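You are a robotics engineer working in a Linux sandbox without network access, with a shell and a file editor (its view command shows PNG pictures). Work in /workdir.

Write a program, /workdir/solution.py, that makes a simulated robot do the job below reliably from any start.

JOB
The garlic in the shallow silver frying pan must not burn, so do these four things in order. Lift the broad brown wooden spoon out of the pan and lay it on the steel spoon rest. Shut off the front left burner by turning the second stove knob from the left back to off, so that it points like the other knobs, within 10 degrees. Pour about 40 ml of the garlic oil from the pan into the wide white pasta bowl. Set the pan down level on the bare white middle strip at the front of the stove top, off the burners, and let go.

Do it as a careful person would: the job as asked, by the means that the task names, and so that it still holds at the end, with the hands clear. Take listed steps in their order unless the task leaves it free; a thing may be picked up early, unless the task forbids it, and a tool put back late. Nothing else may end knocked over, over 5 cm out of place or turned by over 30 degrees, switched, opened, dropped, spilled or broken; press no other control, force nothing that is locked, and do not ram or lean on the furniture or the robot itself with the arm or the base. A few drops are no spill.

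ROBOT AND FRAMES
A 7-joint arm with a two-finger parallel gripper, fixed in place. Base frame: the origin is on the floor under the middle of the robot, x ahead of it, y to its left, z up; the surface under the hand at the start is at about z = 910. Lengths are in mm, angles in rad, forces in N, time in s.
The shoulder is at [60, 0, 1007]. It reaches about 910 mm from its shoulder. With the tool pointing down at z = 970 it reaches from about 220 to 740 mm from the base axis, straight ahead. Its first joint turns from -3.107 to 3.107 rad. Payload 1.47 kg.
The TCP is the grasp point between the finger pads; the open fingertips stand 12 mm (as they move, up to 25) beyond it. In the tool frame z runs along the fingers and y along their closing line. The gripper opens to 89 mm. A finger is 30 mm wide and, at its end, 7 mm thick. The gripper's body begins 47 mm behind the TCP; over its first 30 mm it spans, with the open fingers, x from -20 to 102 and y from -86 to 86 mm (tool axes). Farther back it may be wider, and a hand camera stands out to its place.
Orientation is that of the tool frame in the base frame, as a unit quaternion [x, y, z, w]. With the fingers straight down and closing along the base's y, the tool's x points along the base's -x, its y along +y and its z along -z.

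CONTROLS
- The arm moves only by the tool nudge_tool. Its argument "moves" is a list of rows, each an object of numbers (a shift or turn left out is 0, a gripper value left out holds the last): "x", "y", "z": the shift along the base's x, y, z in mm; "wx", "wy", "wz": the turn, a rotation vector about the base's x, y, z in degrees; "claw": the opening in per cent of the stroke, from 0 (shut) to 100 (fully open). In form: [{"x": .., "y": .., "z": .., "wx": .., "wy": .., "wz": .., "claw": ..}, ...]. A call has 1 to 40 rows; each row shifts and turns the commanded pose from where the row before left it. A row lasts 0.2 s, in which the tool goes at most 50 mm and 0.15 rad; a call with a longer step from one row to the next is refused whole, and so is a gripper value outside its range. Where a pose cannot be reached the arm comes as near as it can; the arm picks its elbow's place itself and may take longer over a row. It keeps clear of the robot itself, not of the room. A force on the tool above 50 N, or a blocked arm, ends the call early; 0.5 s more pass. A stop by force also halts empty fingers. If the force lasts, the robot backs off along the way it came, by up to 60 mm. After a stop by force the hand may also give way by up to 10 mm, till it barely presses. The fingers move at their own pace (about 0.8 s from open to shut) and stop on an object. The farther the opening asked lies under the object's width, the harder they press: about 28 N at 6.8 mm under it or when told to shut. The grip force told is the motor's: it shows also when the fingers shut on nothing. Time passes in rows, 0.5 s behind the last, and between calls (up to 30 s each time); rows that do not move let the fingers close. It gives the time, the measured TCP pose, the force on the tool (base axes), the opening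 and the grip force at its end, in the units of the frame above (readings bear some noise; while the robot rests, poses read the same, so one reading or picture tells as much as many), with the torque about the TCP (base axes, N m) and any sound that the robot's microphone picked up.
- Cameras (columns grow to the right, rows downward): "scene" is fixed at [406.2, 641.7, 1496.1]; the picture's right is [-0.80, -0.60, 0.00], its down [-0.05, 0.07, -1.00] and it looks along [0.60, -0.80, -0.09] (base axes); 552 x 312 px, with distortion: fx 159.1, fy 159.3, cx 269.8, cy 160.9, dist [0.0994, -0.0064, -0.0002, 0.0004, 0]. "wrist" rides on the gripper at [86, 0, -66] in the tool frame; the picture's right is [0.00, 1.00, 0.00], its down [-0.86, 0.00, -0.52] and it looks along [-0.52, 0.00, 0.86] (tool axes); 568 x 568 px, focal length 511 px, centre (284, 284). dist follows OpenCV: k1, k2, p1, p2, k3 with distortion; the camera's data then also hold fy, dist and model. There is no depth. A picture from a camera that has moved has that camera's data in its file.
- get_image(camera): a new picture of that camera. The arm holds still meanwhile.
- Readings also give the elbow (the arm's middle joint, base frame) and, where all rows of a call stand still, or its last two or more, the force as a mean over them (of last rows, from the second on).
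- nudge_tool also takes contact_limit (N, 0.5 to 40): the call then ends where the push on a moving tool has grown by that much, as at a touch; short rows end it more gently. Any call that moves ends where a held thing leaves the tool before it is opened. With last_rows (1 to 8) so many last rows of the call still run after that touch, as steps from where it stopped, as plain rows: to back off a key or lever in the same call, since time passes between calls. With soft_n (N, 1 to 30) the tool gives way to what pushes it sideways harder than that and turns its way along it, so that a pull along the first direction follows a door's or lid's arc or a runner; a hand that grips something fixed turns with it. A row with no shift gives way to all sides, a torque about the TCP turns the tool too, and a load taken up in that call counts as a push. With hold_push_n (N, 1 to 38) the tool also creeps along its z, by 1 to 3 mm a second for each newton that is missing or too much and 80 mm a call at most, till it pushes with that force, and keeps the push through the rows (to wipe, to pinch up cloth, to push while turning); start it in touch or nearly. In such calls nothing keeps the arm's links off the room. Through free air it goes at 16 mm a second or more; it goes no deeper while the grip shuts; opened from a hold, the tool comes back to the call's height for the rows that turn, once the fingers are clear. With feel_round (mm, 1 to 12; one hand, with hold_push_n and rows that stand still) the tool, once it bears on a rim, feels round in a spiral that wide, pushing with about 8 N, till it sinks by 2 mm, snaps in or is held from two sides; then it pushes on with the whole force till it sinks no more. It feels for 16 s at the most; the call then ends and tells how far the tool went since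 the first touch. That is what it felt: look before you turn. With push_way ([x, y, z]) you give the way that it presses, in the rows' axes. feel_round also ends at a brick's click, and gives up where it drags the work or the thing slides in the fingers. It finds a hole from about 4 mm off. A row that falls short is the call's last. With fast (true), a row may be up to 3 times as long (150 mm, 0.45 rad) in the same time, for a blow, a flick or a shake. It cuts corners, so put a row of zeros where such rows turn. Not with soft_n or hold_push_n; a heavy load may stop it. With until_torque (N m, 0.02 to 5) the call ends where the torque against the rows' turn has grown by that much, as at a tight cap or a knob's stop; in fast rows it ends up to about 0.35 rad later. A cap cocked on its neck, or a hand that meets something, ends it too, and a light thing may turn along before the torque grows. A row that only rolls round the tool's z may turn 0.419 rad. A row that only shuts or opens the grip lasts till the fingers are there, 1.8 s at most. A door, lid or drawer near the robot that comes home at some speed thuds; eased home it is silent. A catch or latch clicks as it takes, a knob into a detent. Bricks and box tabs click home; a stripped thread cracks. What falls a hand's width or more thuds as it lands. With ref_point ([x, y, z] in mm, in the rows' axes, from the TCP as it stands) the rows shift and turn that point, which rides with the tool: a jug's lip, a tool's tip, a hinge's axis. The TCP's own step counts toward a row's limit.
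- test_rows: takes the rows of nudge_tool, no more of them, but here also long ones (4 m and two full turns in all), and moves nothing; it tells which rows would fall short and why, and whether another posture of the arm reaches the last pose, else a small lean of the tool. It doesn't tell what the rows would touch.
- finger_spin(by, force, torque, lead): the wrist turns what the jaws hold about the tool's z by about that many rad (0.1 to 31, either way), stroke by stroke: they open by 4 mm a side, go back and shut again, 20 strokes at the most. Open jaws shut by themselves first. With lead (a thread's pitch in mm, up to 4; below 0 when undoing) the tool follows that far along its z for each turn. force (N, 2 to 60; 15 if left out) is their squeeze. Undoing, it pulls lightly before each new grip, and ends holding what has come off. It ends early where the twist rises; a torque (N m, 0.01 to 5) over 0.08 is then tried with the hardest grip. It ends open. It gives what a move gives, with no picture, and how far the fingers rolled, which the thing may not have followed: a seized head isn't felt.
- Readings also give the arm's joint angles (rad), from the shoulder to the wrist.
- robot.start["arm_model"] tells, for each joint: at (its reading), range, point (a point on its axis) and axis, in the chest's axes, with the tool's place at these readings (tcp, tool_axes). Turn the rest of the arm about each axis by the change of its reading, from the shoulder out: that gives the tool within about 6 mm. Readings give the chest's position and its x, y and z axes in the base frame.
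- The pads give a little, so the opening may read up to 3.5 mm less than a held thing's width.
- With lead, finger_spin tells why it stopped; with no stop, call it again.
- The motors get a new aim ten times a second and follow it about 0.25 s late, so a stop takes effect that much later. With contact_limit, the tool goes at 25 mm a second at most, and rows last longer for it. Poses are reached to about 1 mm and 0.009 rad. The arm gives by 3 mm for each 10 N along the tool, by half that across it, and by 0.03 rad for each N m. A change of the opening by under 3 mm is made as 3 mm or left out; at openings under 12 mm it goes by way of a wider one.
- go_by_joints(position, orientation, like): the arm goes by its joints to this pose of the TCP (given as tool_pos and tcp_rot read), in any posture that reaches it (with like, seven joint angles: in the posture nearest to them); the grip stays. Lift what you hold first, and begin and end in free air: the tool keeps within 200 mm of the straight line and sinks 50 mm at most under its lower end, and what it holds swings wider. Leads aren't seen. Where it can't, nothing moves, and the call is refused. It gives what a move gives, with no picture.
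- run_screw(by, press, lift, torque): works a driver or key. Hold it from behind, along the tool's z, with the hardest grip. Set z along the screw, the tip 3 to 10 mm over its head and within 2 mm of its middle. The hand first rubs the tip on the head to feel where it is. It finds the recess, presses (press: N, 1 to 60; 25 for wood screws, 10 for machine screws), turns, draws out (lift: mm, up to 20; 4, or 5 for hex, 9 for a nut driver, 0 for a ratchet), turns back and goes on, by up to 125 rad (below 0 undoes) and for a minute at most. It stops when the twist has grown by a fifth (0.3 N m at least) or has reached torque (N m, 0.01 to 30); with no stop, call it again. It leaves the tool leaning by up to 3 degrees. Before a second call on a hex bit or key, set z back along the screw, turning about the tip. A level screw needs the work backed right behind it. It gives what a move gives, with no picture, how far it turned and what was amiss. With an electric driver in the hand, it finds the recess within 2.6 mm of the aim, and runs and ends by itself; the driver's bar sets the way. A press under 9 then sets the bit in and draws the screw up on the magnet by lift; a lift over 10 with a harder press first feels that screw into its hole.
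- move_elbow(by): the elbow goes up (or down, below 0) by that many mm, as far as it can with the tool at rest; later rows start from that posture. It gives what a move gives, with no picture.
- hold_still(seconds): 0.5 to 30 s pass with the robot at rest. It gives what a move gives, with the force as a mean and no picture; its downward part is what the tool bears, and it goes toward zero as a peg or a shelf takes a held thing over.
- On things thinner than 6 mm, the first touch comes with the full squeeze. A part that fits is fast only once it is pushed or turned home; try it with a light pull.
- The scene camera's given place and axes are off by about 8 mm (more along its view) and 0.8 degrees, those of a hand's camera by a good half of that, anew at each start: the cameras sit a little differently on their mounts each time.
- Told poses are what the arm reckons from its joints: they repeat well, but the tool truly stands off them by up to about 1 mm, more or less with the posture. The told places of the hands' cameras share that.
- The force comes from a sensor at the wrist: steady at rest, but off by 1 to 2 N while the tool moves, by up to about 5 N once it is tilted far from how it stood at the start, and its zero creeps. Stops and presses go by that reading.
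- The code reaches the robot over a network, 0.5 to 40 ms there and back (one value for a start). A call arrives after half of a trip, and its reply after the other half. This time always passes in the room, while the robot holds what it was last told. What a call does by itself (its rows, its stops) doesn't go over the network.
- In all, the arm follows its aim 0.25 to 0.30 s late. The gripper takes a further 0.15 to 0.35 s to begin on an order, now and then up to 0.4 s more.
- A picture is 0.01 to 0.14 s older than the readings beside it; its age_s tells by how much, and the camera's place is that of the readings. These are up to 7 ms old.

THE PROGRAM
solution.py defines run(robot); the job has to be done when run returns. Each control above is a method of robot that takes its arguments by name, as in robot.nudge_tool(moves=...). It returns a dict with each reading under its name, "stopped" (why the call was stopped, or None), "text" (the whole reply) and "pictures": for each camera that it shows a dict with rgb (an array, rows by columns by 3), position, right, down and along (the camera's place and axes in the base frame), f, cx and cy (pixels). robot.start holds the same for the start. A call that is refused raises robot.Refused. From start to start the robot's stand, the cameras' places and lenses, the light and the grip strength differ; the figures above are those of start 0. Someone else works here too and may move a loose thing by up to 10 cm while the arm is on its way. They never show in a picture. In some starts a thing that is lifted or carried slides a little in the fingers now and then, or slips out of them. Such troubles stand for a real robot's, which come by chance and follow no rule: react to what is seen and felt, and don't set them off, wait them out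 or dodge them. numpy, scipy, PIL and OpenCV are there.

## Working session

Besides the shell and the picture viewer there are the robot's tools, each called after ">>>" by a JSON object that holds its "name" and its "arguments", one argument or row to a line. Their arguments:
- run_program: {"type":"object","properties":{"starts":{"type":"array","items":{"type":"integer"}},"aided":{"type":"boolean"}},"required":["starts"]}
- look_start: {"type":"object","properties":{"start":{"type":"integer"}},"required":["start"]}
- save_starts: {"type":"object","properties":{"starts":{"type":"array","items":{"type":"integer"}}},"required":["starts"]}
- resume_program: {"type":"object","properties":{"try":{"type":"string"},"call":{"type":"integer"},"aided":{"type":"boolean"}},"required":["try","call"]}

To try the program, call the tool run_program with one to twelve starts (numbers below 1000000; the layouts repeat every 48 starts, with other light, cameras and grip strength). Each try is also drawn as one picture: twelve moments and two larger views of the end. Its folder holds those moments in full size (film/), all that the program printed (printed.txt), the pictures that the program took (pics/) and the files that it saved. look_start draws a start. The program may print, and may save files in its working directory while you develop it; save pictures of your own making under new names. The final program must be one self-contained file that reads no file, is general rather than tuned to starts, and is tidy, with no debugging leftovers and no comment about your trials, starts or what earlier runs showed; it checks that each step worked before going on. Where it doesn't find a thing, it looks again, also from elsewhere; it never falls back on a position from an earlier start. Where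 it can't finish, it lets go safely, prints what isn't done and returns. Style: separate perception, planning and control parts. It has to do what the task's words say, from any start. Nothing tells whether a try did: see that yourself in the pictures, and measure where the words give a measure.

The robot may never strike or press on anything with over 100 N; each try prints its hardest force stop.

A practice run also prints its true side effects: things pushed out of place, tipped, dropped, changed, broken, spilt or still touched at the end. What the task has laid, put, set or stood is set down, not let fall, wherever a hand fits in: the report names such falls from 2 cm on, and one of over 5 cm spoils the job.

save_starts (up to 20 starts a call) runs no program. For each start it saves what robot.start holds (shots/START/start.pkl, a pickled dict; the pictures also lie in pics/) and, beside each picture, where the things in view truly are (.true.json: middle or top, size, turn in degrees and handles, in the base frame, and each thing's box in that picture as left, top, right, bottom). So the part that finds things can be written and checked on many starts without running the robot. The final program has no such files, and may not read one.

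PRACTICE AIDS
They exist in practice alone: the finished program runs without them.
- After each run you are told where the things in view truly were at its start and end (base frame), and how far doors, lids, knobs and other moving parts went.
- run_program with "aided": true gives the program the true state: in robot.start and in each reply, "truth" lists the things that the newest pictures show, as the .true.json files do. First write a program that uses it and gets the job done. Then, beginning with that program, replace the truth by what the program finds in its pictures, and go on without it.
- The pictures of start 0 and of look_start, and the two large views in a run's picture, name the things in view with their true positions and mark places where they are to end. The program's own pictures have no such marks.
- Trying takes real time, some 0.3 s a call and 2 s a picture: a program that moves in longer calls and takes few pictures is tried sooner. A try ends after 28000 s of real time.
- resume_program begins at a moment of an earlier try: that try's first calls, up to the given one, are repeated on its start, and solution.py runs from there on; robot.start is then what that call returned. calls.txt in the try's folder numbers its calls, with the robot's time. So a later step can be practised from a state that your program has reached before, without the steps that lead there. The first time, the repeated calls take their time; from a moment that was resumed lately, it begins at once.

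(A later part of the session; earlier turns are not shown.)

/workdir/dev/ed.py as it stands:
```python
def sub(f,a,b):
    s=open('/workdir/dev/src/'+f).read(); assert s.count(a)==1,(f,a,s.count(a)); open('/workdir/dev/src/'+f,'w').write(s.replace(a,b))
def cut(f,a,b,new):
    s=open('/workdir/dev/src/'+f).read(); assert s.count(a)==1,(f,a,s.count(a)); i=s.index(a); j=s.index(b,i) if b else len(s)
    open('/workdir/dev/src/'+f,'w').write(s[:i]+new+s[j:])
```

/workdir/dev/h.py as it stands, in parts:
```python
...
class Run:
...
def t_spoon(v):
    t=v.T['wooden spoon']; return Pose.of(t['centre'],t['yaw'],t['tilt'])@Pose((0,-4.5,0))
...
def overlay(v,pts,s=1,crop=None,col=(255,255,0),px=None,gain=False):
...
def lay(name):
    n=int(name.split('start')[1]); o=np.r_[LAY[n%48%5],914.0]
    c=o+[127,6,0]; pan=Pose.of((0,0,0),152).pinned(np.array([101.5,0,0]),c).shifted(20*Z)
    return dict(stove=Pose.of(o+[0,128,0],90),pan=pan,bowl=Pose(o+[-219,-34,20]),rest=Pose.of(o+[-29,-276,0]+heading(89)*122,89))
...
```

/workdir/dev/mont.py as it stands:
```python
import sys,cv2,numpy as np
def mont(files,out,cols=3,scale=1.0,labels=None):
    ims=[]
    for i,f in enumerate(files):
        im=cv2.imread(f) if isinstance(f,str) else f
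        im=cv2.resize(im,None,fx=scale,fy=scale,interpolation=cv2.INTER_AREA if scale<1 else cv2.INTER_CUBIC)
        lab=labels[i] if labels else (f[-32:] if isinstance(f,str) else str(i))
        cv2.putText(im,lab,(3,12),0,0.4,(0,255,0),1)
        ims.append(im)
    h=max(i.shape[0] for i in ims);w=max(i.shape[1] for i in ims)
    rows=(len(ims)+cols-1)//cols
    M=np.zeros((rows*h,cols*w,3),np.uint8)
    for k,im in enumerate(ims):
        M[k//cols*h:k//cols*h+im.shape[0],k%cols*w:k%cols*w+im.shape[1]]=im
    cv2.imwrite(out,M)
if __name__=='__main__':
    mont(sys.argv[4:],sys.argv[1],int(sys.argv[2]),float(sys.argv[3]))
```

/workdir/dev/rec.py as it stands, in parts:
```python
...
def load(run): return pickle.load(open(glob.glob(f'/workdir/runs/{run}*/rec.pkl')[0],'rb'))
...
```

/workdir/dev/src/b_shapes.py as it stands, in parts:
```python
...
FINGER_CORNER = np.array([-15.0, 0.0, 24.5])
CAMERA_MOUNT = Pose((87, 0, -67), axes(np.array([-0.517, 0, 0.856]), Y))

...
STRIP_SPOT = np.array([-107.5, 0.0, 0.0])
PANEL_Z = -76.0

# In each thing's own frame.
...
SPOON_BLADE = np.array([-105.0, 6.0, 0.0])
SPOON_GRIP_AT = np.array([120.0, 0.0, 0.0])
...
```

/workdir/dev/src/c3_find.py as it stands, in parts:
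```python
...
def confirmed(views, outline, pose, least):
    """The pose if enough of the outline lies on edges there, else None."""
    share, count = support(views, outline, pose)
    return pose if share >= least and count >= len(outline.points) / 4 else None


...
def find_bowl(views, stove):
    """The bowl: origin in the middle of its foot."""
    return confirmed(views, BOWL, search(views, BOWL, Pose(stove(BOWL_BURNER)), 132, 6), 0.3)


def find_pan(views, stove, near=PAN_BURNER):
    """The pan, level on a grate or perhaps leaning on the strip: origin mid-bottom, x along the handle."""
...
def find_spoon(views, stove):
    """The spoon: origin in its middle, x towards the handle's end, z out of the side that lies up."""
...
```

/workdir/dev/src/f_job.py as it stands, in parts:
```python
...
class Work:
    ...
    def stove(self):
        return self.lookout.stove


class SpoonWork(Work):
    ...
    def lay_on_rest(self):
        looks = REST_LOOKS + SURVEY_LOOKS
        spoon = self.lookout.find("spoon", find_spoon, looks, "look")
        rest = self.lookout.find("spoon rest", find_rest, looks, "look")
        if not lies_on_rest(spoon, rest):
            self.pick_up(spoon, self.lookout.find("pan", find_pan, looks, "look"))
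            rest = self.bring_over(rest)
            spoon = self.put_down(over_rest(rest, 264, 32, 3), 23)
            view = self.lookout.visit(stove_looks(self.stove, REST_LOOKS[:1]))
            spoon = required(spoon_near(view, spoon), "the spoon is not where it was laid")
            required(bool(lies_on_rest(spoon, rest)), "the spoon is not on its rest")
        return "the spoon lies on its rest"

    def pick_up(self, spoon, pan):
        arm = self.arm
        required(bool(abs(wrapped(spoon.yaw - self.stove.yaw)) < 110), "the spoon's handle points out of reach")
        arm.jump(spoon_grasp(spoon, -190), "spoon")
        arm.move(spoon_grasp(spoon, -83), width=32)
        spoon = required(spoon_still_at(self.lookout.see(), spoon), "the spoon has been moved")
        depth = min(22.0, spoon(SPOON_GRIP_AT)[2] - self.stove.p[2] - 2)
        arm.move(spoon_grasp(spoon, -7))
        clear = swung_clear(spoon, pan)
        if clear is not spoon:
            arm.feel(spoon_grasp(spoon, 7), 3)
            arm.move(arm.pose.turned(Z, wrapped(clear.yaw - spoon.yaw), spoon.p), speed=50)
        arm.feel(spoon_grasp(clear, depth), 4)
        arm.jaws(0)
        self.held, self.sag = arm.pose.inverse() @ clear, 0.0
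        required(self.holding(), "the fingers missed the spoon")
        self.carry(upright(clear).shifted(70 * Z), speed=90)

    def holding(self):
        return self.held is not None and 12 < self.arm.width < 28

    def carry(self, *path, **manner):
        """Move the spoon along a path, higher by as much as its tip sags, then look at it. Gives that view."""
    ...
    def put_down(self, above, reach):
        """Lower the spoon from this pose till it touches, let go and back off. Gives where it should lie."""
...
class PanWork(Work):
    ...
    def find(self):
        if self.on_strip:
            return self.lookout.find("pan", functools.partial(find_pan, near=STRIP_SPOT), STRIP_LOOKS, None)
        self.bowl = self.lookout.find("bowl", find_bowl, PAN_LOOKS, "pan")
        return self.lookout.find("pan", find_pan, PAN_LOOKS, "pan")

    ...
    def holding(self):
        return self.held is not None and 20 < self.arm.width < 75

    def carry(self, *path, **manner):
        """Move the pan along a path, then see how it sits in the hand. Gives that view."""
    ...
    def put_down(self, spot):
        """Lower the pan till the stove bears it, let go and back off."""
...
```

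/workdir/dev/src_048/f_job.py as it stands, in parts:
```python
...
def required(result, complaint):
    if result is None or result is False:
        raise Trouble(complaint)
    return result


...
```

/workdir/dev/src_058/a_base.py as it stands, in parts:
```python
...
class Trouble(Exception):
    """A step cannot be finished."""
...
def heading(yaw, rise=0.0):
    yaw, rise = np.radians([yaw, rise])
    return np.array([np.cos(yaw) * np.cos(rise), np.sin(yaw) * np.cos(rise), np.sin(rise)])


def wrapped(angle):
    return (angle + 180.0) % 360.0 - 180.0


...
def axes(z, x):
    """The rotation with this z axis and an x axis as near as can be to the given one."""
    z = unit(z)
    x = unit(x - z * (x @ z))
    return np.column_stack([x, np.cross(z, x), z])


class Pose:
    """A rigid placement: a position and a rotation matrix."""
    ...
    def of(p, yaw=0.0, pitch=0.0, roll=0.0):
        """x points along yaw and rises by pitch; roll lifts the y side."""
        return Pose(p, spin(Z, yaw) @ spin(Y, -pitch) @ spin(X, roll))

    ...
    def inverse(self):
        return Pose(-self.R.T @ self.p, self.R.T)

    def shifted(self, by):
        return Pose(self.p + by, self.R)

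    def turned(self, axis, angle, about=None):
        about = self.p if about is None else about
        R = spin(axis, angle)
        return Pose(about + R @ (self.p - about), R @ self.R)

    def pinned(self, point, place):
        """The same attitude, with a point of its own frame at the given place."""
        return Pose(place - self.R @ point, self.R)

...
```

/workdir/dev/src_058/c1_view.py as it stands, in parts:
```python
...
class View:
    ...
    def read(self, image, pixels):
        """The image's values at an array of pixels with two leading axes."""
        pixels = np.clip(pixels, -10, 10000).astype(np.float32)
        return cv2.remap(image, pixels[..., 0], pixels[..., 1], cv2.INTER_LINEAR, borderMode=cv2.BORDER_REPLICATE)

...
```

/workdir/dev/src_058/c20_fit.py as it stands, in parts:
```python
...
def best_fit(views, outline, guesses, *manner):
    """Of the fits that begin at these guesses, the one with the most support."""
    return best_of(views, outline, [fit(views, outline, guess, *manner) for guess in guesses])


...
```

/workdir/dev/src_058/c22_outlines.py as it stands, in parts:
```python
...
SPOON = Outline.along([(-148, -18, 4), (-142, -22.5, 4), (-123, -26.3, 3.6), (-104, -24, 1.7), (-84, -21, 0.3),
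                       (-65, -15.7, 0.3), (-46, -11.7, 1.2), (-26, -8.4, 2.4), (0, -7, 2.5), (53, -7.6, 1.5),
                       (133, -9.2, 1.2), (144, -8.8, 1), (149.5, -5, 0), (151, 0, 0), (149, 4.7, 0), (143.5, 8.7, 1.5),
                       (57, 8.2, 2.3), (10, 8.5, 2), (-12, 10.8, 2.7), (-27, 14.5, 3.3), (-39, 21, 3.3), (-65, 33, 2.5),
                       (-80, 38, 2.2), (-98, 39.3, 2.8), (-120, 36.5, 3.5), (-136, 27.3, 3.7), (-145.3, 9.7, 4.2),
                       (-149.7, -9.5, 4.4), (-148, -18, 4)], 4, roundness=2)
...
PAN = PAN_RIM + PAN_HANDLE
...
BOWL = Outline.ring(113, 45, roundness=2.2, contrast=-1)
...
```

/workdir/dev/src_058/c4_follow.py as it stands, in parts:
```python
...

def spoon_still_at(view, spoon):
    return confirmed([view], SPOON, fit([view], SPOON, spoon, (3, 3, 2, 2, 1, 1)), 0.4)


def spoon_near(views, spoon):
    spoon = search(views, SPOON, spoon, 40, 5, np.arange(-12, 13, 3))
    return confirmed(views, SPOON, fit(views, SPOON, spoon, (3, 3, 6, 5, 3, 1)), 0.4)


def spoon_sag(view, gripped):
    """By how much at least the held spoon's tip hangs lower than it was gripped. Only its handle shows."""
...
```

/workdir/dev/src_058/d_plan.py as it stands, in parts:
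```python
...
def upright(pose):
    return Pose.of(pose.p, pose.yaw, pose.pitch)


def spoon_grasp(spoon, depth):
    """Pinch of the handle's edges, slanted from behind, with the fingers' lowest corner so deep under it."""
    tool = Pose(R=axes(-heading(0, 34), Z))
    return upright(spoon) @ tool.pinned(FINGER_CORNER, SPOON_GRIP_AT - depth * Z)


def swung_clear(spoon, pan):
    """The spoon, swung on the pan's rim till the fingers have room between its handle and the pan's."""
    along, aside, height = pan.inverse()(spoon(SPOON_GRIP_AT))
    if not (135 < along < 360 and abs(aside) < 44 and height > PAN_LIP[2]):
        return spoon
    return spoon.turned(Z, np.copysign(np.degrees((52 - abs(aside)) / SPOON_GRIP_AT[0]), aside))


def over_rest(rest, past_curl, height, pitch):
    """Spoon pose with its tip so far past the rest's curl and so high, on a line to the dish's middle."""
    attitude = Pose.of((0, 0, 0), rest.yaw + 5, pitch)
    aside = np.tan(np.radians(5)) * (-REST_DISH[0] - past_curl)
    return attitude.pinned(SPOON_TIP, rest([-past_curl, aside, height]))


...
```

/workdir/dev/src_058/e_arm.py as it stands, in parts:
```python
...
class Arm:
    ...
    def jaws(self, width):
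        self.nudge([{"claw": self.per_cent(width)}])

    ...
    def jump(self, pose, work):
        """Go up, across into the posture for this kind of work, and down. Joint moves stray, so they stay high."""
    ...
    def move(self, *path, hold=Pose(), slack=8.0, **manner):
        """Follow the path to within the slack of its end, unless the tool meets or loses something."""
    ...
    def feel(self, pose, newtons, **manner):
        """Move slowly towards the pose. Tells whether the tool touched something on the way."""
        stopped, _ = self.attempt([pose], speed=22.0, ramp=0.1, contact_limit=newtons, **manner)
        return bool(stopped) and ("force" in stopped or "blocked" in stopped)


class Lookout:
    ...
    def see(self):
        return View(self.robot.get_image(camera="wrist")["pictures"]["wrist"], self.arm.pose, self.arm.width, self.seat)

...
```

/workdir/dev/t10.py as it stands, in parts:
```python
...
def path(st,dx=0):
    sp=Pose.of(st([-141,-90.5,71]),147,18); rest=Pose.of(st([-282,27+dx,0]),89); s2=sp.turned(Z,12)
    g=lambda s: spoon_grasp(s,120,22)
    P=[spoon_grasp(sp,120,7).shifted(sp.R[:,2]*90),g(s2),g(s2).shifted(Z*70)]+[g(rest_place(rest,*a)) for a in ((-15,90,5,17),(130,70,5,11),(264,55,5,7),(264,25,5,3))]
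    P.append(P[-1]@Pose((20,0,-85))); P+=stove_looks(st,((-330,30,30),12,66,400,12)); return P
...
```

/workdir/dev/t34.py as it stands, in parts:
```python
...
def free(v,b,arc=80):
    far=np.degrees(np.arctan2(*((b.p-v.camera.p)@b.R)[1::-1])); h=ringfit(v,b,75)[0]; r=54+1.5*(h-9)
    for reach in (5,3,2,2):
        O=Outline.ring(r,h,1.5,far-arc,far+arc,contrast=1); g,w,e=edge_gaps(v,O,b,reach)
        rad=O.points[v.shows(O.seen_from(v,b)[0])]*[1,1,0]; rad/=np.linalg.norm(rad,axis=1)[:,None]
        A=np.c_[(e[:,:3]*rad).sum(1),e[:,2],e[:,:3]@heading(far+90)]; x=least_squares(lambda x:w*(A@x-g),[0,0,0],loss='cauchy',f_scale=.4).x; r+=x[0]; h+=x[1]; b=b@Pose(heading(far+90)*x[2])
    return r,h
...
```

```bash
cd /workdir/dev; cat > t60.py <<'E'
from h import *
import re
for d in sorted(glob.glob('/workdir/runs/0[45]*')):
    name=os.path.basename(d)
    if name<'049' or not os.path.exists(d+'/log.txt'): continue
    L=open(d+'/log.txt').read().splitlines()
    sag=[l.split()[2] for l in L if re.match(r'[\d.]+ spoon_sag',l)]
    left=[l.split()[0] for l in L if 'left the tool' in l]
    w=[float(l.split()[-3]) for l in L if 'pan_in_hand' in l]
    rec=pickle.load(open(d+'/rec.pkl','rb')); out=[]
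    for r in rec:
        t=[x for x in r['truth'] if x['name']=='wooden spoon']
        if r['tag'].startswith('carry') and t and 12<r['w']<28:
            tool=Pose(*r['tool']); sp=Pose.of(t[0]['centre'],t[0]['yaw'],t[0]['tilt'])@Pose((0,-4.5,0))
            g=tool.inverse()(sp(SPOON_GRIP_AT)); out.append('(%.0f %.0f)'%(g[0],g[2]))
    print(name,'sag',sag,'left',left,'panw %.0f..%.0f'%(min(w),max(w)) if w else '',' '.join(out))
E
python3 t60.py; python3 - <<'E'
import sys; sys.path.insert(0,'/workdir/dev')
from h import *
ims=[]
for n in (111,112,113,114,115):
    r=Run('059_start%d'%n); V=r.v
    idx=[i for i,v in enumerate(V) if v.tag=='visit<find']
    i=idx[0] if n!=115 else idx[7]
    ims.append([cv2.resize(overlay(V[k],[],gain=True),(380,380)) for k in (i,i+4)])
    print(n,[(t['centre'],t['yaw'],t['tilt']) for t in V[i].r['truth'] if t['name']=='wooden spoon'],lay('059_start%d'%n)['stove'].p)
cv2.imwrite('/tmp/m.png',np.hstack([np.vstack(x) for x in ims]))
E
```

```text
049_start101 sag [] left [] panw 34..36 (3 17) (2 16) (4 15)
049_start102 sag [] left [] panw 34..36 (4 16) (5 14) (4 15)
049_start103 sag [] left [] panw 36..40 (4 15) (2 17) (4 17)
049_start104 sag [] left [] panw 38..38 (5 16) (6 16) (6 16)
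049_start105 sag [] left [] panw 38..45 (4 14) (4 13) (5 13)
049_start106 sag [] left [] panw 32..37 (-5 25) (-6 25) (-4 24)
050_start106 sag ['0.0', '0.0', '0.0', '0.0'] left []  (3 15) (4 15) (3 15) (4 15)
050_start107 sag ['0.3', '0.0', '0.0', '0.0'] left [] panw 35..36 (2 16) (3 15) (3 15) (3 15)
050_start108 sag ['0.0', '0.0', '0.0', '0.0'] left [] panw 36..37 (5 15) (6 15) (5 15) (5 15)
050_start109 sag ['0.3', '0.0', '0.0', '0.0'] left [] panw 37..40 (4 16) (5 15) (4 16) (4 16)
050_start110 sag ['0.0', '0.0', '0.0', '0.0'] left [] panw 36..36 (3 16) (4 14) (4 14) (5 15)
050_start111 sag ['0.1', '0.0', '0.0', '0.0'] left []  (2 17) (3 16) (4 16) (3 16)
051_start105 sag ['0.0', '0.0', '0.0', '0.0'] left [] panw 38..55 (4 15) (4 14) (3 14) (4 13)
051_start106 sag ['0.0', '0.0', '0.0', '0.0'] left [] panw 36..37 (4 16) (4 16) (3 16) (4 15)
051_start109 sag ['0.0', '4.6', '22.2', '7.1'] left ['35.4'] panw 37..39 (4 13) (6 13) (8 11) (9 10)
051_start110 sag ['0.0', '0.0', '0.0', '0.0'] left [] panw 37..38 (3 15) (3 15) (4 14) (4 15)
051_start111 sag ['0.0', '0.0', '0.0', '0.0'] left [] panw 40..40 (4 17) (4 17) (4 17) (4 17)
058_start112 sag ['0.0', '0.0', '0.0', '0.0'] left [] panw 34..41 (4 16) (3 15) (5 14) (3 16)
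058_start113 sag ['0.0', '0.0', '0.0', '0.0'] left [] panw 37..37 (3 15) (4 14) (5 13) (4 14)
058_start114 sag ['2.3', '0.1', '0.0', '0.0'] left [] panw 36..37 (4 16) (5 16) (4 16) (5 16)
058_start115 sag ['0.0', '0.0', '0.6', '0.9'] left [] panw 35..38 (4 15) (4 15) (4 14) (4 15)
058_start116 sag ['0.0', '3.1', '2.7', '3.4'] left [] panw 35..38 (5 16) (5 16) (10 13) (13 12)
058_start117 sag ['31.9', '0.0', '0.0', '0.0', '0.0'] left ['38.1'] panw 34..37 (-7 28) (-13 17) (-13 17) (-10 14) (-2 9)
058_start118 sag ['0.0', '4.8', '2.2', '2.4'] left [] panw 36..40 (4 16) (4 15) (4 15) (4 15)
058_start119 sag ['0.4', '0.0', '0.0', '2.6'] left [] panw 36..38 (5 15) (4 16) (7 15) (7 14)
059_start111 sag ['0.3', '0.0', '0.0', '0.0'] left []  (5 17) (-12 24) (-13 24) (-14 24)
059_start112 sag ['0.0', '54.7', '105.5', '106.6', '101.4'] left []  (4 15) (-12 23) (-13 23) (-13 23) (-10 23)
059_start113 sag ['0.0', '0.0'] left []  (3 15) (5 13)
059_start114 sag ['60.6', '0.0', '51.6', '58.6', '80.7', '81.6'] left ['77.0']  (-10 32) (-12 32) (-11 21) (-11 21) (-10 20) (-13 17)
059_start115 sag ['36.1', '29.3', '40.8', '40.2'] left ['34.0']  (-8 27) (-6 26) (-7 26) (-7 26)
111 [([262.0, -389.0, 919.0], 133.0, 4)] [ 281. -307.  914.]
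112 [([210.0, -524.0, 980.0], 101.0, 27)] [ 281. -407.  914.]
113 [([274.0, -483.0, 985.0], 94.0, 15)] [ 331. -307.  914.]
114 [([326.0, -598.0, 920.0], 95.0, 1)] [ 381. -357.  914.]
115 [([412.0, -500.0, 987.0], 163.0, 18)] [ 331. -357.  914.]
```

View /tmp/m.png

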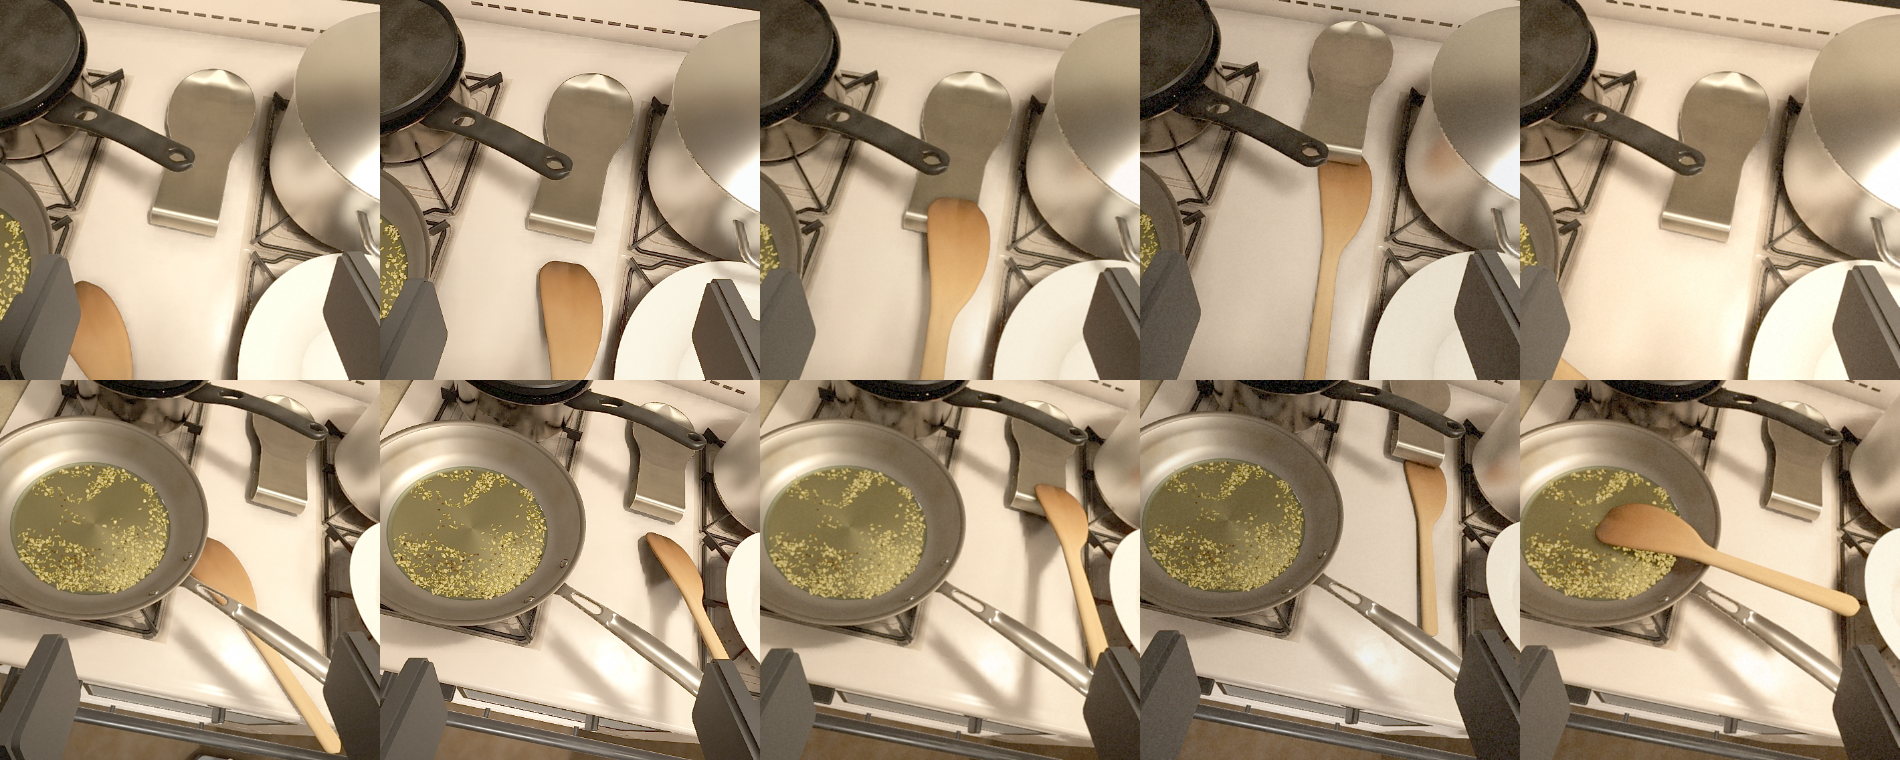

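```bash
cd /workdir/dev; python3 - <<'E'
from ed import *
sub('b_shapes.py','''CAMERA_MOUNT =''','''HAND_BOXES = np.array([[(0, 0, 16), (15, 26, 9)], [(0, 0, -20), (15, 44, 27)], [(41, 0, -97), (62, 86, 50)]])  # middle, half size
CAMERA_MOUNT =''')
sub('b_shapes.py','''PANEL_Z = -76.0''','''PANEL_Z = -76.0
BACK_POTS = np.array([(-300.0, y, 200.0) for y in range(-380, 381, 20)])  # behind this line the hand has no room''')
sub('d_plan.py','''def over_rest(''','''def clearance(tool, obstacles):
    """How far the hand stays from these points on its way straight down to this pose."""
    local = tool.inverse()(np.concatenate([obstacles - Z * drop for drop in range(0, 200, 8)]))
    return min(np.linalg.norm(np.maximum(np.abs(local - middle) - half, 0), axis=1).min() for middle, half in HAND_BOXES)


def grasp_from_above(spoon, stove, obstacles):
    """The upright pinch of a fallen spoon's handle that leaves the hand room, near the blade if it can; or None."""
    offsets = obstacles[:, None] - spoon(SPOON.points)
    if ((np.linalg.norm(offsets[..., :2], axis=2) < 6) & (offsets[..., 2] > 20)).any():
        return None
    obstacles = np.vstack([obstacles, stove(BACK_POTS)])
    grasps = []
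    for along in range(15, 136, 10):
        place = spoon([along, 0, 0])
        place[2] = max(place[2] - 18, stove.p[2] + 1)
        grasps.append(Pose(R=axes(-Z, -heading(spoon.yaw))).pinned(FINGER_CORNER * Z, place))
    grasp = max(grasps, key=lambda tool: min(clearance(tool, obstacles), 15))
    return grasp if clearance(grasp, obstacles) > 4 else None


def leaning_in(pan):
    """Spoon pose with the blade in the pan's middle and the handle on the rim, beside the pan's handle."""
    return Pose.of(pan.p, pan.yaw + 17) @ Pose.of((128, 0, 51), pitch=17)


def lies_in_pan(spoon, pan):
    blade = pan.inverse()(spoon(SPOON_BLADE))
    return np.linalg.norm(blade[:2]) < 100 and blade[2] > 0 and spoon.pitch > 8


def over_rest(''')
cut('c4_follow.py','''def spoon_still_at(''','''def spoon_near(''','''def spoon_still_at(view, spoon):
    guesses = [spoon @ Pose.of((0, aside, 0), turn) for aside in (0, -7, 7) for turn in (0, -4, 4)]
    return confirmed([view], SPOON, best_fit([view], SPOON, guesses, (3, 3, 2, 2, 1, 1)), 0.4)


''')
sub('f_job.py','''            self.pick_up(spoon, self.lookout.find("pan", find_pan, looks, "look"))
''','''            pan = self.lookout.find("pan", find_pan, looks, "look")
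            if not lies_in_pan(spoon, pan):
                spoon = self.fetch(spoon, pan, self.lookout.find("bowl", find_bowl, looks, "look"))
            self.pick_up(spoon, pan)
''')
cut('f_job.py','''    def pick_up(self, spoon, pan):''','''    def holding(self):
        return self.held is not None and 12''','''    def fetch(self, spoon, pan, bowl):
        """Lay a spoon that has fallen back into the pan, where its handle stands free. Gives where it lies."""
        arm, obstacles = self.arm, np.vstack([pan(PAN.points), bowl(BOWL.points)])
        grasp = required(grasp_from_above(spoon, self.stove, obstacles), "the spoon lies where the hand has no room")
        arm.jump(grasp.shifted(130 * Z), "look")
        arm.move(grasp.shifted(25 * Z), width=32, speed=120)
        arm.feel(grasp, 4)
        self.pinch(spoon)
        goal, aloft = leaning_in(pan), self.stove.p[2] + 150
        self.carry(upright(spoon).shifted((aloft - spoon.p[2]) * Z), speed=120)
        self.carry(goal.shifted((aloft - goal.p[2]) * Z))
        return self.put_down(goal.shifted(20 * Z), 35)

    def pick_up(self, spoon, pan):
        """Lift the spoon out of the pan. If it slides or slips out on the way up, grip it anew."""
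        arm = self.arm
        required(bool(abs(wrapped(spoon.yaw - self.stove.yaw)) < 110), "the spoon's handle points out of reach")
        arm.jump(spoon_grasp(spoon, -190), "spoon")
        for _ in range(4):
            spoon = self.grip(spoon, pan)
            grasp = arm.pose
            with contextlib.suppress(Trouble):
                self.carry(upright(spoon).shifted(70 * Z), speed=90)
                if self.sag < 12:
                    return
                arm.feel(grasp, 2.5)
            self.held = None
            arm.jaws(32)
        raise Trouble("the spoon does not stay in the fingers")

    def grip(self, spoon, pan):
        """Come down on the handle's end, make room beside it if need be, and pinch it. Gives the spoon's pose."""
        arm = self.arm
        arm.move(spoon_grasp(spoon, -83), width=32)
        spoon = required(spoon_still_at(self.lookout.see(), spoon), "the spoon has been moved")
        arm.move(spoon_grasp(spoon, -7))
        clear = swung_clear(spoon, pan)
        if clear is not spoon:
            arm.feel(spoon_grasp(spoon, 7), 3)
            arm.move(arm.pose.turned(Z, wrapped(clear.yaw - spoon.yaw), spoon.p), speed=50)
        arm.feel(spoon_grasp(clear, 22), 4)
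        self.pinch(clear)
        return clear

    def pinch(self, spoon):
        self.arm.jaws(0)
        self.held, self.sag = self.arm.pose.inverse() @ spoon, 0.0
        required(self.holding(), "the fingers missed the spoon")

''')
E
cat > t61.py <<'E'
from h import *
# fallen spoons: finder and grasp choice
for n,k in ((111,0),(112,0),(113,0),(114,0),(115,7)):
    name='059_start%d'%n; r=Run(name); V=r.v; stove=lay(name)['stove']
    i=[i for i,v in enumerate(V) if v.tag=='visit<find'][k]; W=V[i:i+7]
    sp=find_spoon(W,stove); pan=find_pan(W,stove); bowl=find_bowl(W,stove); tr=t_spoon(W[-1])
    obst=np.vstack([pan(PAN.points),bowl(BOWL.points)])
    g=grasp_from_above(sp,stove,obst)
    print(n,sp.p-tr.p,'%.1f %.1f lean %.0f'%(sp.yaw-tr.yaw,sp.pitch,sp.lean),lies_in_pan(sp,pan),g and (sp.inverse()(g.p),clearance(g,np.vstack([obst,stove(BACK_POTS)]))))
# first lifts: sag, and the look before the grip
for d in sorted(glob.glob('/workdir/runs/0[45]*')):
    name=os.path.basename(d)
    if name<'049' or not os.path.exists(d+'/log.txt'): continue
    V=Run(name).v
    i=[i for i,v in enumerate(V) if v.tag.startswith('pick_up<lay')][0]; v=V[i]; tr=t_spoon(v)
    a=spoon_still_at(v,tr); b=spoon_still_at(v,tr@Pose.of((4,7,1),4))
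    print(name,tr.inverse()(a(SPOON_GRIP_AT))-SPOON_GRIP_AT,b and tr.inverse()(b(SPOON_GRIP_AT))-SPOON_GRIP_AT,end=' ')
    v=V[i+1]
    if v.tag.startswith('carry'):
        held=spoon_grasp(Pose(),22).inverse(); print('sag %.1f'%spoon_sag(v,v.tool@held),end='')
    print()
E
python3 t61.py
```

```text
111 [-0.5  1.  -1.3] -0.4 0.3 lean 5 False None
112 [ 1.1 -1.2  0.1] -0.3 24.7 lean 28 False (array([37.7, -1.3,  5.8]), np.float64(14.621118554931547))
113 [ 1.6 -1.2 -1.6] 0.3 15.8 lean 16 False (array([36.8, -0.4,  6.2]), np.float64(15.667216727949016))
114 [-0.9 -0.5  0.8] -0.4 1.0 lean 4 False (array([125.3,  -1.1,  16.6]), np.float64(6.736872014710801))
115 [-1.3 -0.4 -1. ] -0.1 18.3 lean 18 True (array([127. ,   0. ,   6.2]), np.float64(15.387729202690842))
049_start101 [-0.4 -0.6  0.2] [ 4.5 -0.6  1.3] sag 2.8
049_start102 [ 0.2 -1.   0.4] [ 4.3 -1.1  1.3] sag 0.0
049_start103 [-0.1  0.3  0.5] [3.5 0.3 1.3] sag 0.0
049_start104 [0.3 0.9 0.4] [2.8 0.8 1.3] sag 0.0
049_start105 [-0.5 -0.2  0.4] [ 3.2 -0.2  1.2] sag 0.0
049_start106 [-0.9 -0.6  0.4] [ 2.9 -0.7  1. ] sag 22.4
050_start106 [-0.9 -0.4  0.3] [ 3.2 -0.3  1.2] sag 0.0
050_start107 [-0.6 -0.1  0.3] [ 2.9 -0.1  1. ] sag 0.0
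050_start108 [-0.   0.2  0.4] [4.1 0.1 1.2] sag 0.0
050_start109 [0.4 0.2 0.3] [2.3 0.2 1.2] sag 1.3
050_start110 [-1.1 -0.   0.1] [2.8 0.  1. ] sag 0.0
050_start111 [0.2 0.9 0.4] [3.3 0.9 1.3] sag 1.1
051_start105 [-0.7 -0.2  0.4] [ 2.9 -0.2  1.2] sag 0.0
051_start106 [-0.6  0.   0.3] [3.1 0.1 1.1] sag 0.0
051_start109 [0.3 0.2 0.4] [2.3 0.1 1.3] 
051_start110 [-1.6 -0.4  0.1] [ 2.8 -0.4  1.1] sag 0.0
051_start111 [0.1 1.1 0.4] [3.8 1.1 1.4] sag 1.4
058_start112 [-0.9  0.3  0.3] [1.4 0.3 1. ] sag 0.0
058_start113 [-0.4 -1.2  0.4] [ 3.6 -1.4  1. ] sag 0.0
058_start114 [0.3 0.2 0.4] [3.7 0.1 1.4] sag 0.8
058_start115 [-0.7  0.1  0.3] [4.4 0.1 1.4] sag 0.0
058_start116 [0.8 0.3 0.5] [2.7 0.3 1.3] sag 0.0
058_start117 [-0.   1.1  0.1] [4.3 1.  1.1] sag 32.0
058_start118 [0.4 0.6 0.5] [3.6 0.6 1.3] sag 0.0
058_start119 [ 0.2 -0.6  0.3] [ 3.1 -0.8  1.1] sag 0.0
059_start111 [0.3 0.8 0.5] [3.2 0.9 1.4] sag 0.0
059_start112 [-0.8  0.3  0.2] [1.9 0.3 0.8] sag 0.0
059_start113 [-0.4 -1.2  0.2] [ 2.5 -1.3  1.1] sag 0.0
059_start114 [0.3 0.3 0.5] [5.2 0.2 1.3] sag 60.1
059_start115 [-0.2  0.4  0.4] [4.  0.3 1.4] 
```

```bash
cd /workdir/dev; wc -l src/*.py; cat build.py; ls; ls ../runs | tail -20
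```

```text
  113 src/a_base.py
   42 src/b_shapes.py
  103 src/c1_view.py
  137 src/c20_fit.py
   47 src/c22_outlines.py
   58 src/c25_cal.py
  146 src/c3_find.py
   71 src/c4_follow.py
  172 src/d_plan.py
  182 src/e_arm.py
  358 src/f_job.py
 1429 total
import glob,sys
s=''.join(open(f).read().rstrip('\n')+'\n\n\n' for f in sorted(glob.glob('/workdir/dev/src/*.py'))).rstrip('\n')+'\n'
for t in sys.argv[1:]: s+='\n\n'+open(f'/workdir/dev/tail_{t}.py').read()
open('/workdir/solution.py','w').write(s); compile(s,'s','exec'); print(len(s.splitlines()),'lines')
__pycache__
aided1.py
an.py
ba.py
build.py
collect.py
ed.py
exp2.py
exp3.py
exp4.py
exp5.py
exp_grip.py
geo.py
h.py
kin.py
lib.py
m1.py
m2.py
m3.py
m4.py
mont.py
rec.py
shape.py
src
src_048
src_058
src_old
t1.py
t10.py
t11.py
t12.py
t13.py
t14.py
t15.py
t16.py
t17.py
t18.py
t19.py
t2.py
t20.py
t21.py
t22.py
t23.py
t24.py
t25.py
t26.py
t27.py
t28.py
t29.py
t3.py
t30.py
t31.py
t32.py
t33.py
t34.py
t35.py
t36.py
t37.py
t38.py
t39.py
t4.py
t40.py
t41.py
t42.py
t43.py
t44.py
t45.py
t46.py
t5.py
t50.py
t51.py
t52.py
t53.py
t54.py
t55.py
t56.py
t57.py
t58.py
t59.py
t6.py
t60.py
t61.py
t7.py
t8.py
t9.py
tab.py
tail_drop.py
tail_dump.py
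tail_log.py
x.py
051_start111
052_start105
053_start105
054_start111
055_start111
056_start110
057_start110
058_start112
058_start113
058_start114
058_start115
058_start116
058_start117
058_start118
058_start119
059_start111
059_start112
059_start113
059_start114
059_start115
```

```bash
cd /workdir/dev; cat src/f_job.py
```

```text
# ======================================================================== the job

class Work:
    """Something done with the arm and its camera."""

    def __init__(self, arm, lookout):
        self.arm, self.lookout = arm, lookout

    @property
    def stove(self):
        return self.lookout.stove


class SpoonWork(Work):
    """Takes the spoon by the end of its handle and slides it in low over the rest, under any pot's handle."""

    held = None
    sag = 0.0

    def lay_on_rest(self):
        looks = REST_LOOKS + SURVEY_LOOKS
        spoon = self.lookout.find("spoon", find_spoon, looks, "look")
        rest = self.lookout.find("spoon rest", find_rest, looks, "look")
        if not lies_on_rest(spoon, rest):
            pan = self.lookout.find("pan", find_pan, looks, "look")
            if not lies_in_pan(spoon, pan):
                spoon = self.fetch(spoon, pan, self.lookout.find("bowl", find_bowl, looks, "look"))
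            self.pick_up(spoon, pan)
            rest = self.bring_over(rest)
            spoon = self.put_down(over_rest(rest, 264, 32, 3), 23)
            view = self.lookout.visit(stove_looks(self.stove, REST_LOOKS[:1]))
            spoon = required(spoon_near(view, spoon), "the spoon is not where it was laid")
            required(bool(lies_on_rest(spoon, rest)), "the spoon is not on its rest")
        return "the spoon lies on its rest"

    def fetch(self, spoon, pan, bowl):
        """Lay a spoon that has fallen back into the pan, where its handle stands free. Gives where it lies."""
        arm, obstacles = self.arm, np.vstack([pan(PAN.points), bowl(BOWL.points)])
        grasp = required(grasp_from_above(spoon, self.stove, obstacles), "the spoon lies where the hand has no room")
        arm.jump(grasp.shifted(130 * Z), "look")
        arm.move(grasp.shifted(25 * Z), width=32, speed=120)
        arm.feel(grasp, 4)
        self.pinch(spoon)
        goal, aloft = leaning_in(pan), self.stove.p[2] + 150
        self.carry(upright(spoon).shifted((aloft - spoon.p[2]) * Z), speed=120)
        self.carry(goal.shifted((aloft - goal.p[2]) * Z))
        return self.put_down(goal.shifted(20 * Z), 35)

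    def pick_up(self, spoon, pan):
        """Lift the spoon out of the pan. If it slides or slips out on the way up, grip it anew."""
        arm = self.arm
        required(bool(abs(wrapped(spoon.yaw - self.stove.yaw)) < 110), "the spoon's handle points out of reach")
        arm.jump(spoon_grasp(spoon, -190), "spoon")
        for _ in range(4):
            spoon = self.grip(spoon, pan)
            grasp = arm.pose
            with contextlib.suppress(Trouble):
                self.carry(upright(spoon).shifted(70 * Z), speed=90)
                if self.sag < 12:
                    return
                arm.feel(grasp, 2.5)
            self.held = None
            arm.jaws(32)
        raise Trouble("the spoon does not stay in the fingers")

    def grip(self, spoon, pan):
        """Come down on the handle's end, make room beside it if need be, and pinch it. Gives the spoon's pose."""
        arm = self.arm
        arm.move(spoon_grasp(spoon, -83), width=32)
        spoon = required(spoon_still_at(self.lookout.see(), spoon), "the spoon has been moved")
        arm.move(spoon_grasp(spoon, -7))
        clear = swung_clear(spoon, pan)
        if clear is not spoon:
            arm.feel(spoon_grasp(spoon, 7), 3)
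            arm.move(arm.pose.turned(Z, wrapped(clear.yaw - spoon.yaw), spoon.p), speed=50)
        arm.feel(spoon_grasp(clear, 22), 4)
        self.pinch(clear)
        return clear

    def pinch(self, spoon):
        self.arm.jaws(0)
        self.held, self.sag = self.arm.pose.inverse() @ spoon, 0.0
        required(self.holding(), "the fingers missed the spoon")

    def holding(self):
        return self.held is not None and 12 < self.arm.width < 28

    def carry(self, *path, **manner):
        """Move the spoon along a path, higher by as much as its tip sags, then look at it. Gives that view."""
        arm = self.arm
        hold = arm.pose.inverse() @ upright(arm.pose @ self.held)
        arm.move(*(pose.shifted(self.sag * Z) for pose in path), hold=hold, **manner)
        required(self.holding(), "the spoon has slipped out")
        view = self.lookout.see()
        self.sag = max(self.sag, spoon_sag(view, arm.pose @ self.held))
        return view

    def bring_over(self, rest):
        """Bring the spoon over the rest, which may have been moved meanwhile. Gives where the rest is."""
        for _ in range(3):
            way = [over_rest(rest, *stop) for stop in ((-15, 90, 17), (40, 84, 14), (130, 70, 11), (264, 55, 7))]
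            self.carry(way[0], speed=140, turn_rate=30)
            if rest_still_at(self.carry(*way[1:], speed=140, turn_rate=25), rest) is not None:
                return rest
            self.carry(*way[2::-1], way[0].shifted(120 * Z), speed=140, turn_rate=25)
            self.lookout.forget()
            former, rest = rest, self.lookout.find("spoon rest", find_rest, REST_LOOKS, None)
            self.carry(over_rest(rest, -15, 210, 17), speed=140, turn_rate=30)
            if former.gap_to(rest)[0] < 8:
                self.carry(*way, speed=140, turn_rate=25)
                return rest
        raise Trouble("the spoon rest does not stay in its place")

    def put_down(self, above, reach):
        """Lower the spoon from this pose till it touches, let go and back off. Gives where it should lie."""
        arm = self.arm
        self.carry(above, speed=60)
        arm.feel(arm.pose.shifted(-(reach + self.sag) * Z), 2.5)
        spoon, self.held = arm.pose @ self.held, None
        self.withdraw()
        return spoon

    def withdraw(self):
        arm = self.arm
        arm.jaws(max(42, arm.width))
        back = arm.pose @ Pose((20, 0, -85))
        arm.move(back, speed=120, slack=np.inf)
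        arm.move(back.shifted(60 * Z + 40 * self.stove.R[:, 0]), width=JAW_STROKE, slack=np.inf)

    def recover(self):
        """Free the hand: a spoon that is still held goes down on what is under it."""
        if self.holding():
            spoon = upright(self.arm.pose @ self.held)
            self.put_down(Pose.of(spoon.p, spoon.yaw), spoon.p[2] - self.stove.p[2])
        elif self.arm.pose.p[2] < self.stove.p[2] + 220:
            self.withdraw()
        self.held = None


class KnobWork(Work):
    """Turns the knob clockwise against its stop."""

    def shut_off(self):
        place = self.lookout.find("second knob", find_second_knob, KNOB_LOOKS, "knob")
        views = self.lookout.visit([look_pose(place, self.stove.yaw, 14, 232, self.stove.yaw + 90)])
        knob = required(find_knob(views, self.stove, place), "the knob does not show")
        if abs(knob_angle(knob)) > 6:
            self.arm.move(knob_grasp(knob, 55), width=27)
            knob = required(knob_still_at(views + [self.lookout.see()], knob), "the knob does not show")
            self.turn(knob)
            knob = required(find_knob([self.lookout.see()], self.stove, knob.p), "the knob does not show")
        self.recover()
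        required(bool(abs(knob_angle(knob)) <= 6), "the knob is not at off")
        return f"the knob points {knob_angle(knob):.0f} degrees from off"

    def turn(self, knob):
        arm, grasp, out = self.arm, knob_grasp(knob), knob.R[:, 2]
        arm.move(knob_grasp(knob, 24))
        arm.feel(grasp, 5)
        required(bool(arm.pose.gap_to(grasp)[0] < 6), "the fingers do not get round the knob")
        arm.jaws(0)
        required(5 < arm.width < 15, "the fingers missed the knob's bar")
        arm.attempt([arm.pose.turned(out, -knob_angle(knob) - 6)], turn_rate=30, until_torque=0.4)
        arm.jaws(32)
        arm.move(arm.pose.shifted(90 * out))

    def recover(self):
        """Open, back off from the panel and rise over the stove top."""
        arm, out = self.arm, self.stove.R[:, 0]
        ahead, _, height = self.stove.inverse()(arm.pose.p)
        if ahead < 100 and height < 0:
            arm.jaws(max(32, arm.width))
            arm.move(arm.pose.shifted((120 - ahead) * out), slack=np.inf)
        if arm.pose.p[2] < TRANSIT_Z - 25:
            arm.move(arm.pose.shifted((TRANSIT_Z - arm.pose.p[2]) * Z + 20 * out), width=JAW_STROKE, slack=np.inf)


class PanWork(Work):
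    """Holds the pan in a hook grip, pours in portions, looking into the bowl between them, and sets it down."""

    GENTLY = dict(speed=70, turn_rate=12, ramp=0.7)
    held = origin = bowl = steepest = None
    slid = 0.0
    on_strip = False

    def pour(self):
        self.pick_up()
        poured = self.gauge()
        for _ in range(6):
            if poured > WANTED_ML - 4:
                return f"the bowl holds about {poured:.0f} ml"
            self.tip(next_tilt(self.steepest, poured))
            poured = self.gauge()
        raise Trouble(f"the bowl holds only about {poured:.0f} ml")

    def set_on_strip(self):
        if not self.stands():
            self.pick_up()
            self.on_strip = True
            self.put_down(strip_spot(self.stove))
            required(self.stands(), "the pan does not stand level between the grates")
        return "the pan stands on the strip"

    def stands(self):
        return self.on_strip and not self.holding() and bool(stands_on_strip(self.find(), self.stove))

    def find(self):
        if self.on_strip:
            return self.lookout.find("pan", functools.partial(find_pan, near=STRIP_SPOT), STRIP_LOOKS, None)
        self.bowl = self.lookout.find("bowl", find_bowl, PAN_LOOKS, "pan")
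        return self.lookout.find("pan", find_pan, PAN_LOOKS, "pan")

    def pick_up(self):
        if self.holding():
            return
        arm, lookout, pan = self.arm, self.lookout, self.find()
        lookout.forget()
        arm.jump(pan_entry(pan, 130).shifted(30 * Z), "pan")
        arm.jaws(53)
        views = [lookout.see()]
        required(pan_still_at(views, pan), "the pan has been moved")
        arm.move(pan_entry(pan, 50), speed=80)
        pan = required(pan_still_at(views + [lookout.see()], pan), "the pan has been moved")
        required(not arm.feel(pan_entry(pan), 5), "the fingers do not pass the pan's handle")
        arm.move(pan_grasp(pan), turn_rate=15)
        arm.jaws(0)
        self.held, self.origin, self.slid = arm.pose.inverse() @ pan, pan, 0.0
        required(self.holding(), "the fingers missed the pan's handle")
        way = way_down(self.stove, pan)[::-1]
        self.carry(*way[:2], speed=15, turn_rate=6)
        self.carry(*way[2:], **self.GENTLY)

    def holding(self):
        return self.held is not None and 20 < self.arm.width < 75

    def carry(self, *path, **manner):
        """Move the pan along a path, then see how it sits in the hand. Gives that view."""
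        arm = self.arm
        if path:
            arm.move(*path, hold=self.held, **manner)
        required(self.holding(), "the pan has slipped out")
        view = self.lookout.see()
        pan, self.slid = pan_in_hand(view, pan_seated(arm.pose, arm.width), self.slid)
        self.held = arm.pose.inverse() @ pan
        return view

    def gauge(self):
        """Hold the pan level beside the bowl, which may have been moved, and read how much oil is in the bowl."""
        for aside in (0, 0, 20, 40):
            place = gauge_pose(self.stove, self.bowl).shifted(-aside * self.stove.R[:, 1])
            view = self.carry(place, **self.GENTLY)
            bowl = find_bowl([view], self.stove)
            if bowl is not None and bowl.gap_to(self.bowl)[0] < 20:
                return oil_in_bowl(view, (bowl, self.bowl))
            self.bowl = bowl or self.bowl
        raise Trouble("the bowl does not show")

    def tip(self, tilt):
        """Tilt the pan over the bowl, let the oil run, and bring the pan back. It goes back at once if it slides."""
        arm, way = self.arm, way_to_pour(self.stove, self.bowl)
        self.carry(*way, **self.GENTLY)
        for short in (5, 1.5):
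            self.carry(pour_pose(self.stove, self.bowl, tilt - short), speed=30, turn_rate=6)
        width = arm.width
        arm.move(pour_pose(self.stove, self.bowl, tilt), hold=self.held, speed=30, turn_rate=5)
        for _ in range(5):
            if arm.width > width + 0.8:
                break
            arm.wait(0.5)
        self.carry()
        self.steepest = max(self.steepest or 0.0, (arm.pose @ self.held).pitch)
        self.carry(way[-1], speed=70, turn_rate=15)
        self.carry(*way[-2::-1], **self.GENTLY)

    def put_down(self, spot):
        """Lower the pan till the stove bears it, let go and back off."""
        arm, way = self.arm, way_down(self.stove, spot)
        self.carry(*way[:2], **self.GENTLY)
        self.carry(*way[2:-1], speed=25, turn_rate=6)
        hanging = arm.force[2]
        self.carry(way[-1], speed=25, turn_rate=6)
        touched = arm.feel(spot.shifted(-8 * Z) @ self.held.inverse(), 3)
        required(touched or bool(arm.force[2] > hanging + 3), "the pan finds nothing to stand on")
        self.release(Pose.of((arm.pose @ self.held).p, spot.yaw))

    def release(self, pan):
        arm, width = self.arm, self.arm.width
        self.held = None
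        for more in (3.5, 7, 12):
            arm.jaws(width + more)
        arm.move(pan_entry(pan), width=max(55, arm.width), speed=20, turn_rate=12, slack=np.inf)
        self.withdraw()

    def withdraw(self):
        arm = self.arm
        arm.move(arm.pose @ Pose(-75 * Z), speed=60, slack=np.inf)
        arm.move(arm.pose.shifted(220 * Z), width=JAW_STROKE, slack=np.inf)

    def recover(self):
        """Bring a held pan level and clear of the grates; take an empty hand away from the handle."""
        if self.holding():
            pan = self.arm.pose @ self.held
            if pan.pitch > 10:
                self.carry(*way_to_pour(self.stove, self.bowl)[::-1], **self.GENTLY)
            elif pan.p[2] < self.stove.p[2] + 55:
                self.carry(*way_down(self.stove, Pose.of(pan.p * [1, 1, 0] + self.stove.p * Z, pan.yaw))[-2::-1],
                           speed=25, turn_rate=6)
        elif self.arm.pose.p[2] < self.stove.p[2] + 200:
            self.held = None
            self.arm.jaws(60)
            self.withdraw()

    def give_up(self):
        """Put a pan that is still held back where it was taken from."""
        if self.holding():
            self.put_down(self.origin)


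def persist(work, step, tries=3, until=np.inf):
    """Try a step till it has worked, the tries are used up or the time has come. Tells whether it worked."""
    for _ in range(tries):
        try:
            print("Done:", step())
            return True
        except Trouble as trouble:
            print("Trouble:", trouble)
            with contextlib.suppress(Trouble):
                work.recover()
        finally:
            work.lookout.forget()
        if work.arm.time > until:
            break
    return False


def run(robot):
    arm = Arm(robot)
    lookout = Lookout(robot, arm)
    laid = shut = poured = placed = False
    try:
        lookout.survey()
        spoon, knob, pan = (kind(arm, lookout) for kind in (SpoonWork, KnobWork, PanWork))
        laid = persist(spoon, spoon.lay_on_rest, until=BURNER_FIRST_AFTER)
        shut = persist(knob, knob.shut_off, tries=2)
        if not shut:
            lookout.survey()
            shut = persist(knob, knob.shut_off)
        laid = laid or persist(spoon, spoon.lay_on_rest, tries=2)
        if laid and shut:
            poured = persist(pan, pan.pour, tries=4)
            placed = persist(pan, pan.set_on_strip)
            pan.give_up()
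    except Trouble as trouble:
        print("Trouble:", trouble)
    for done, step in ((laid, "laying the spoon on its rest"), (shut, "shutting off the burner"),
                       (poured, "pouring the oil"), (placed, "setting the pan on the strip")):
        if not done:
            print("Not done:", step)
```

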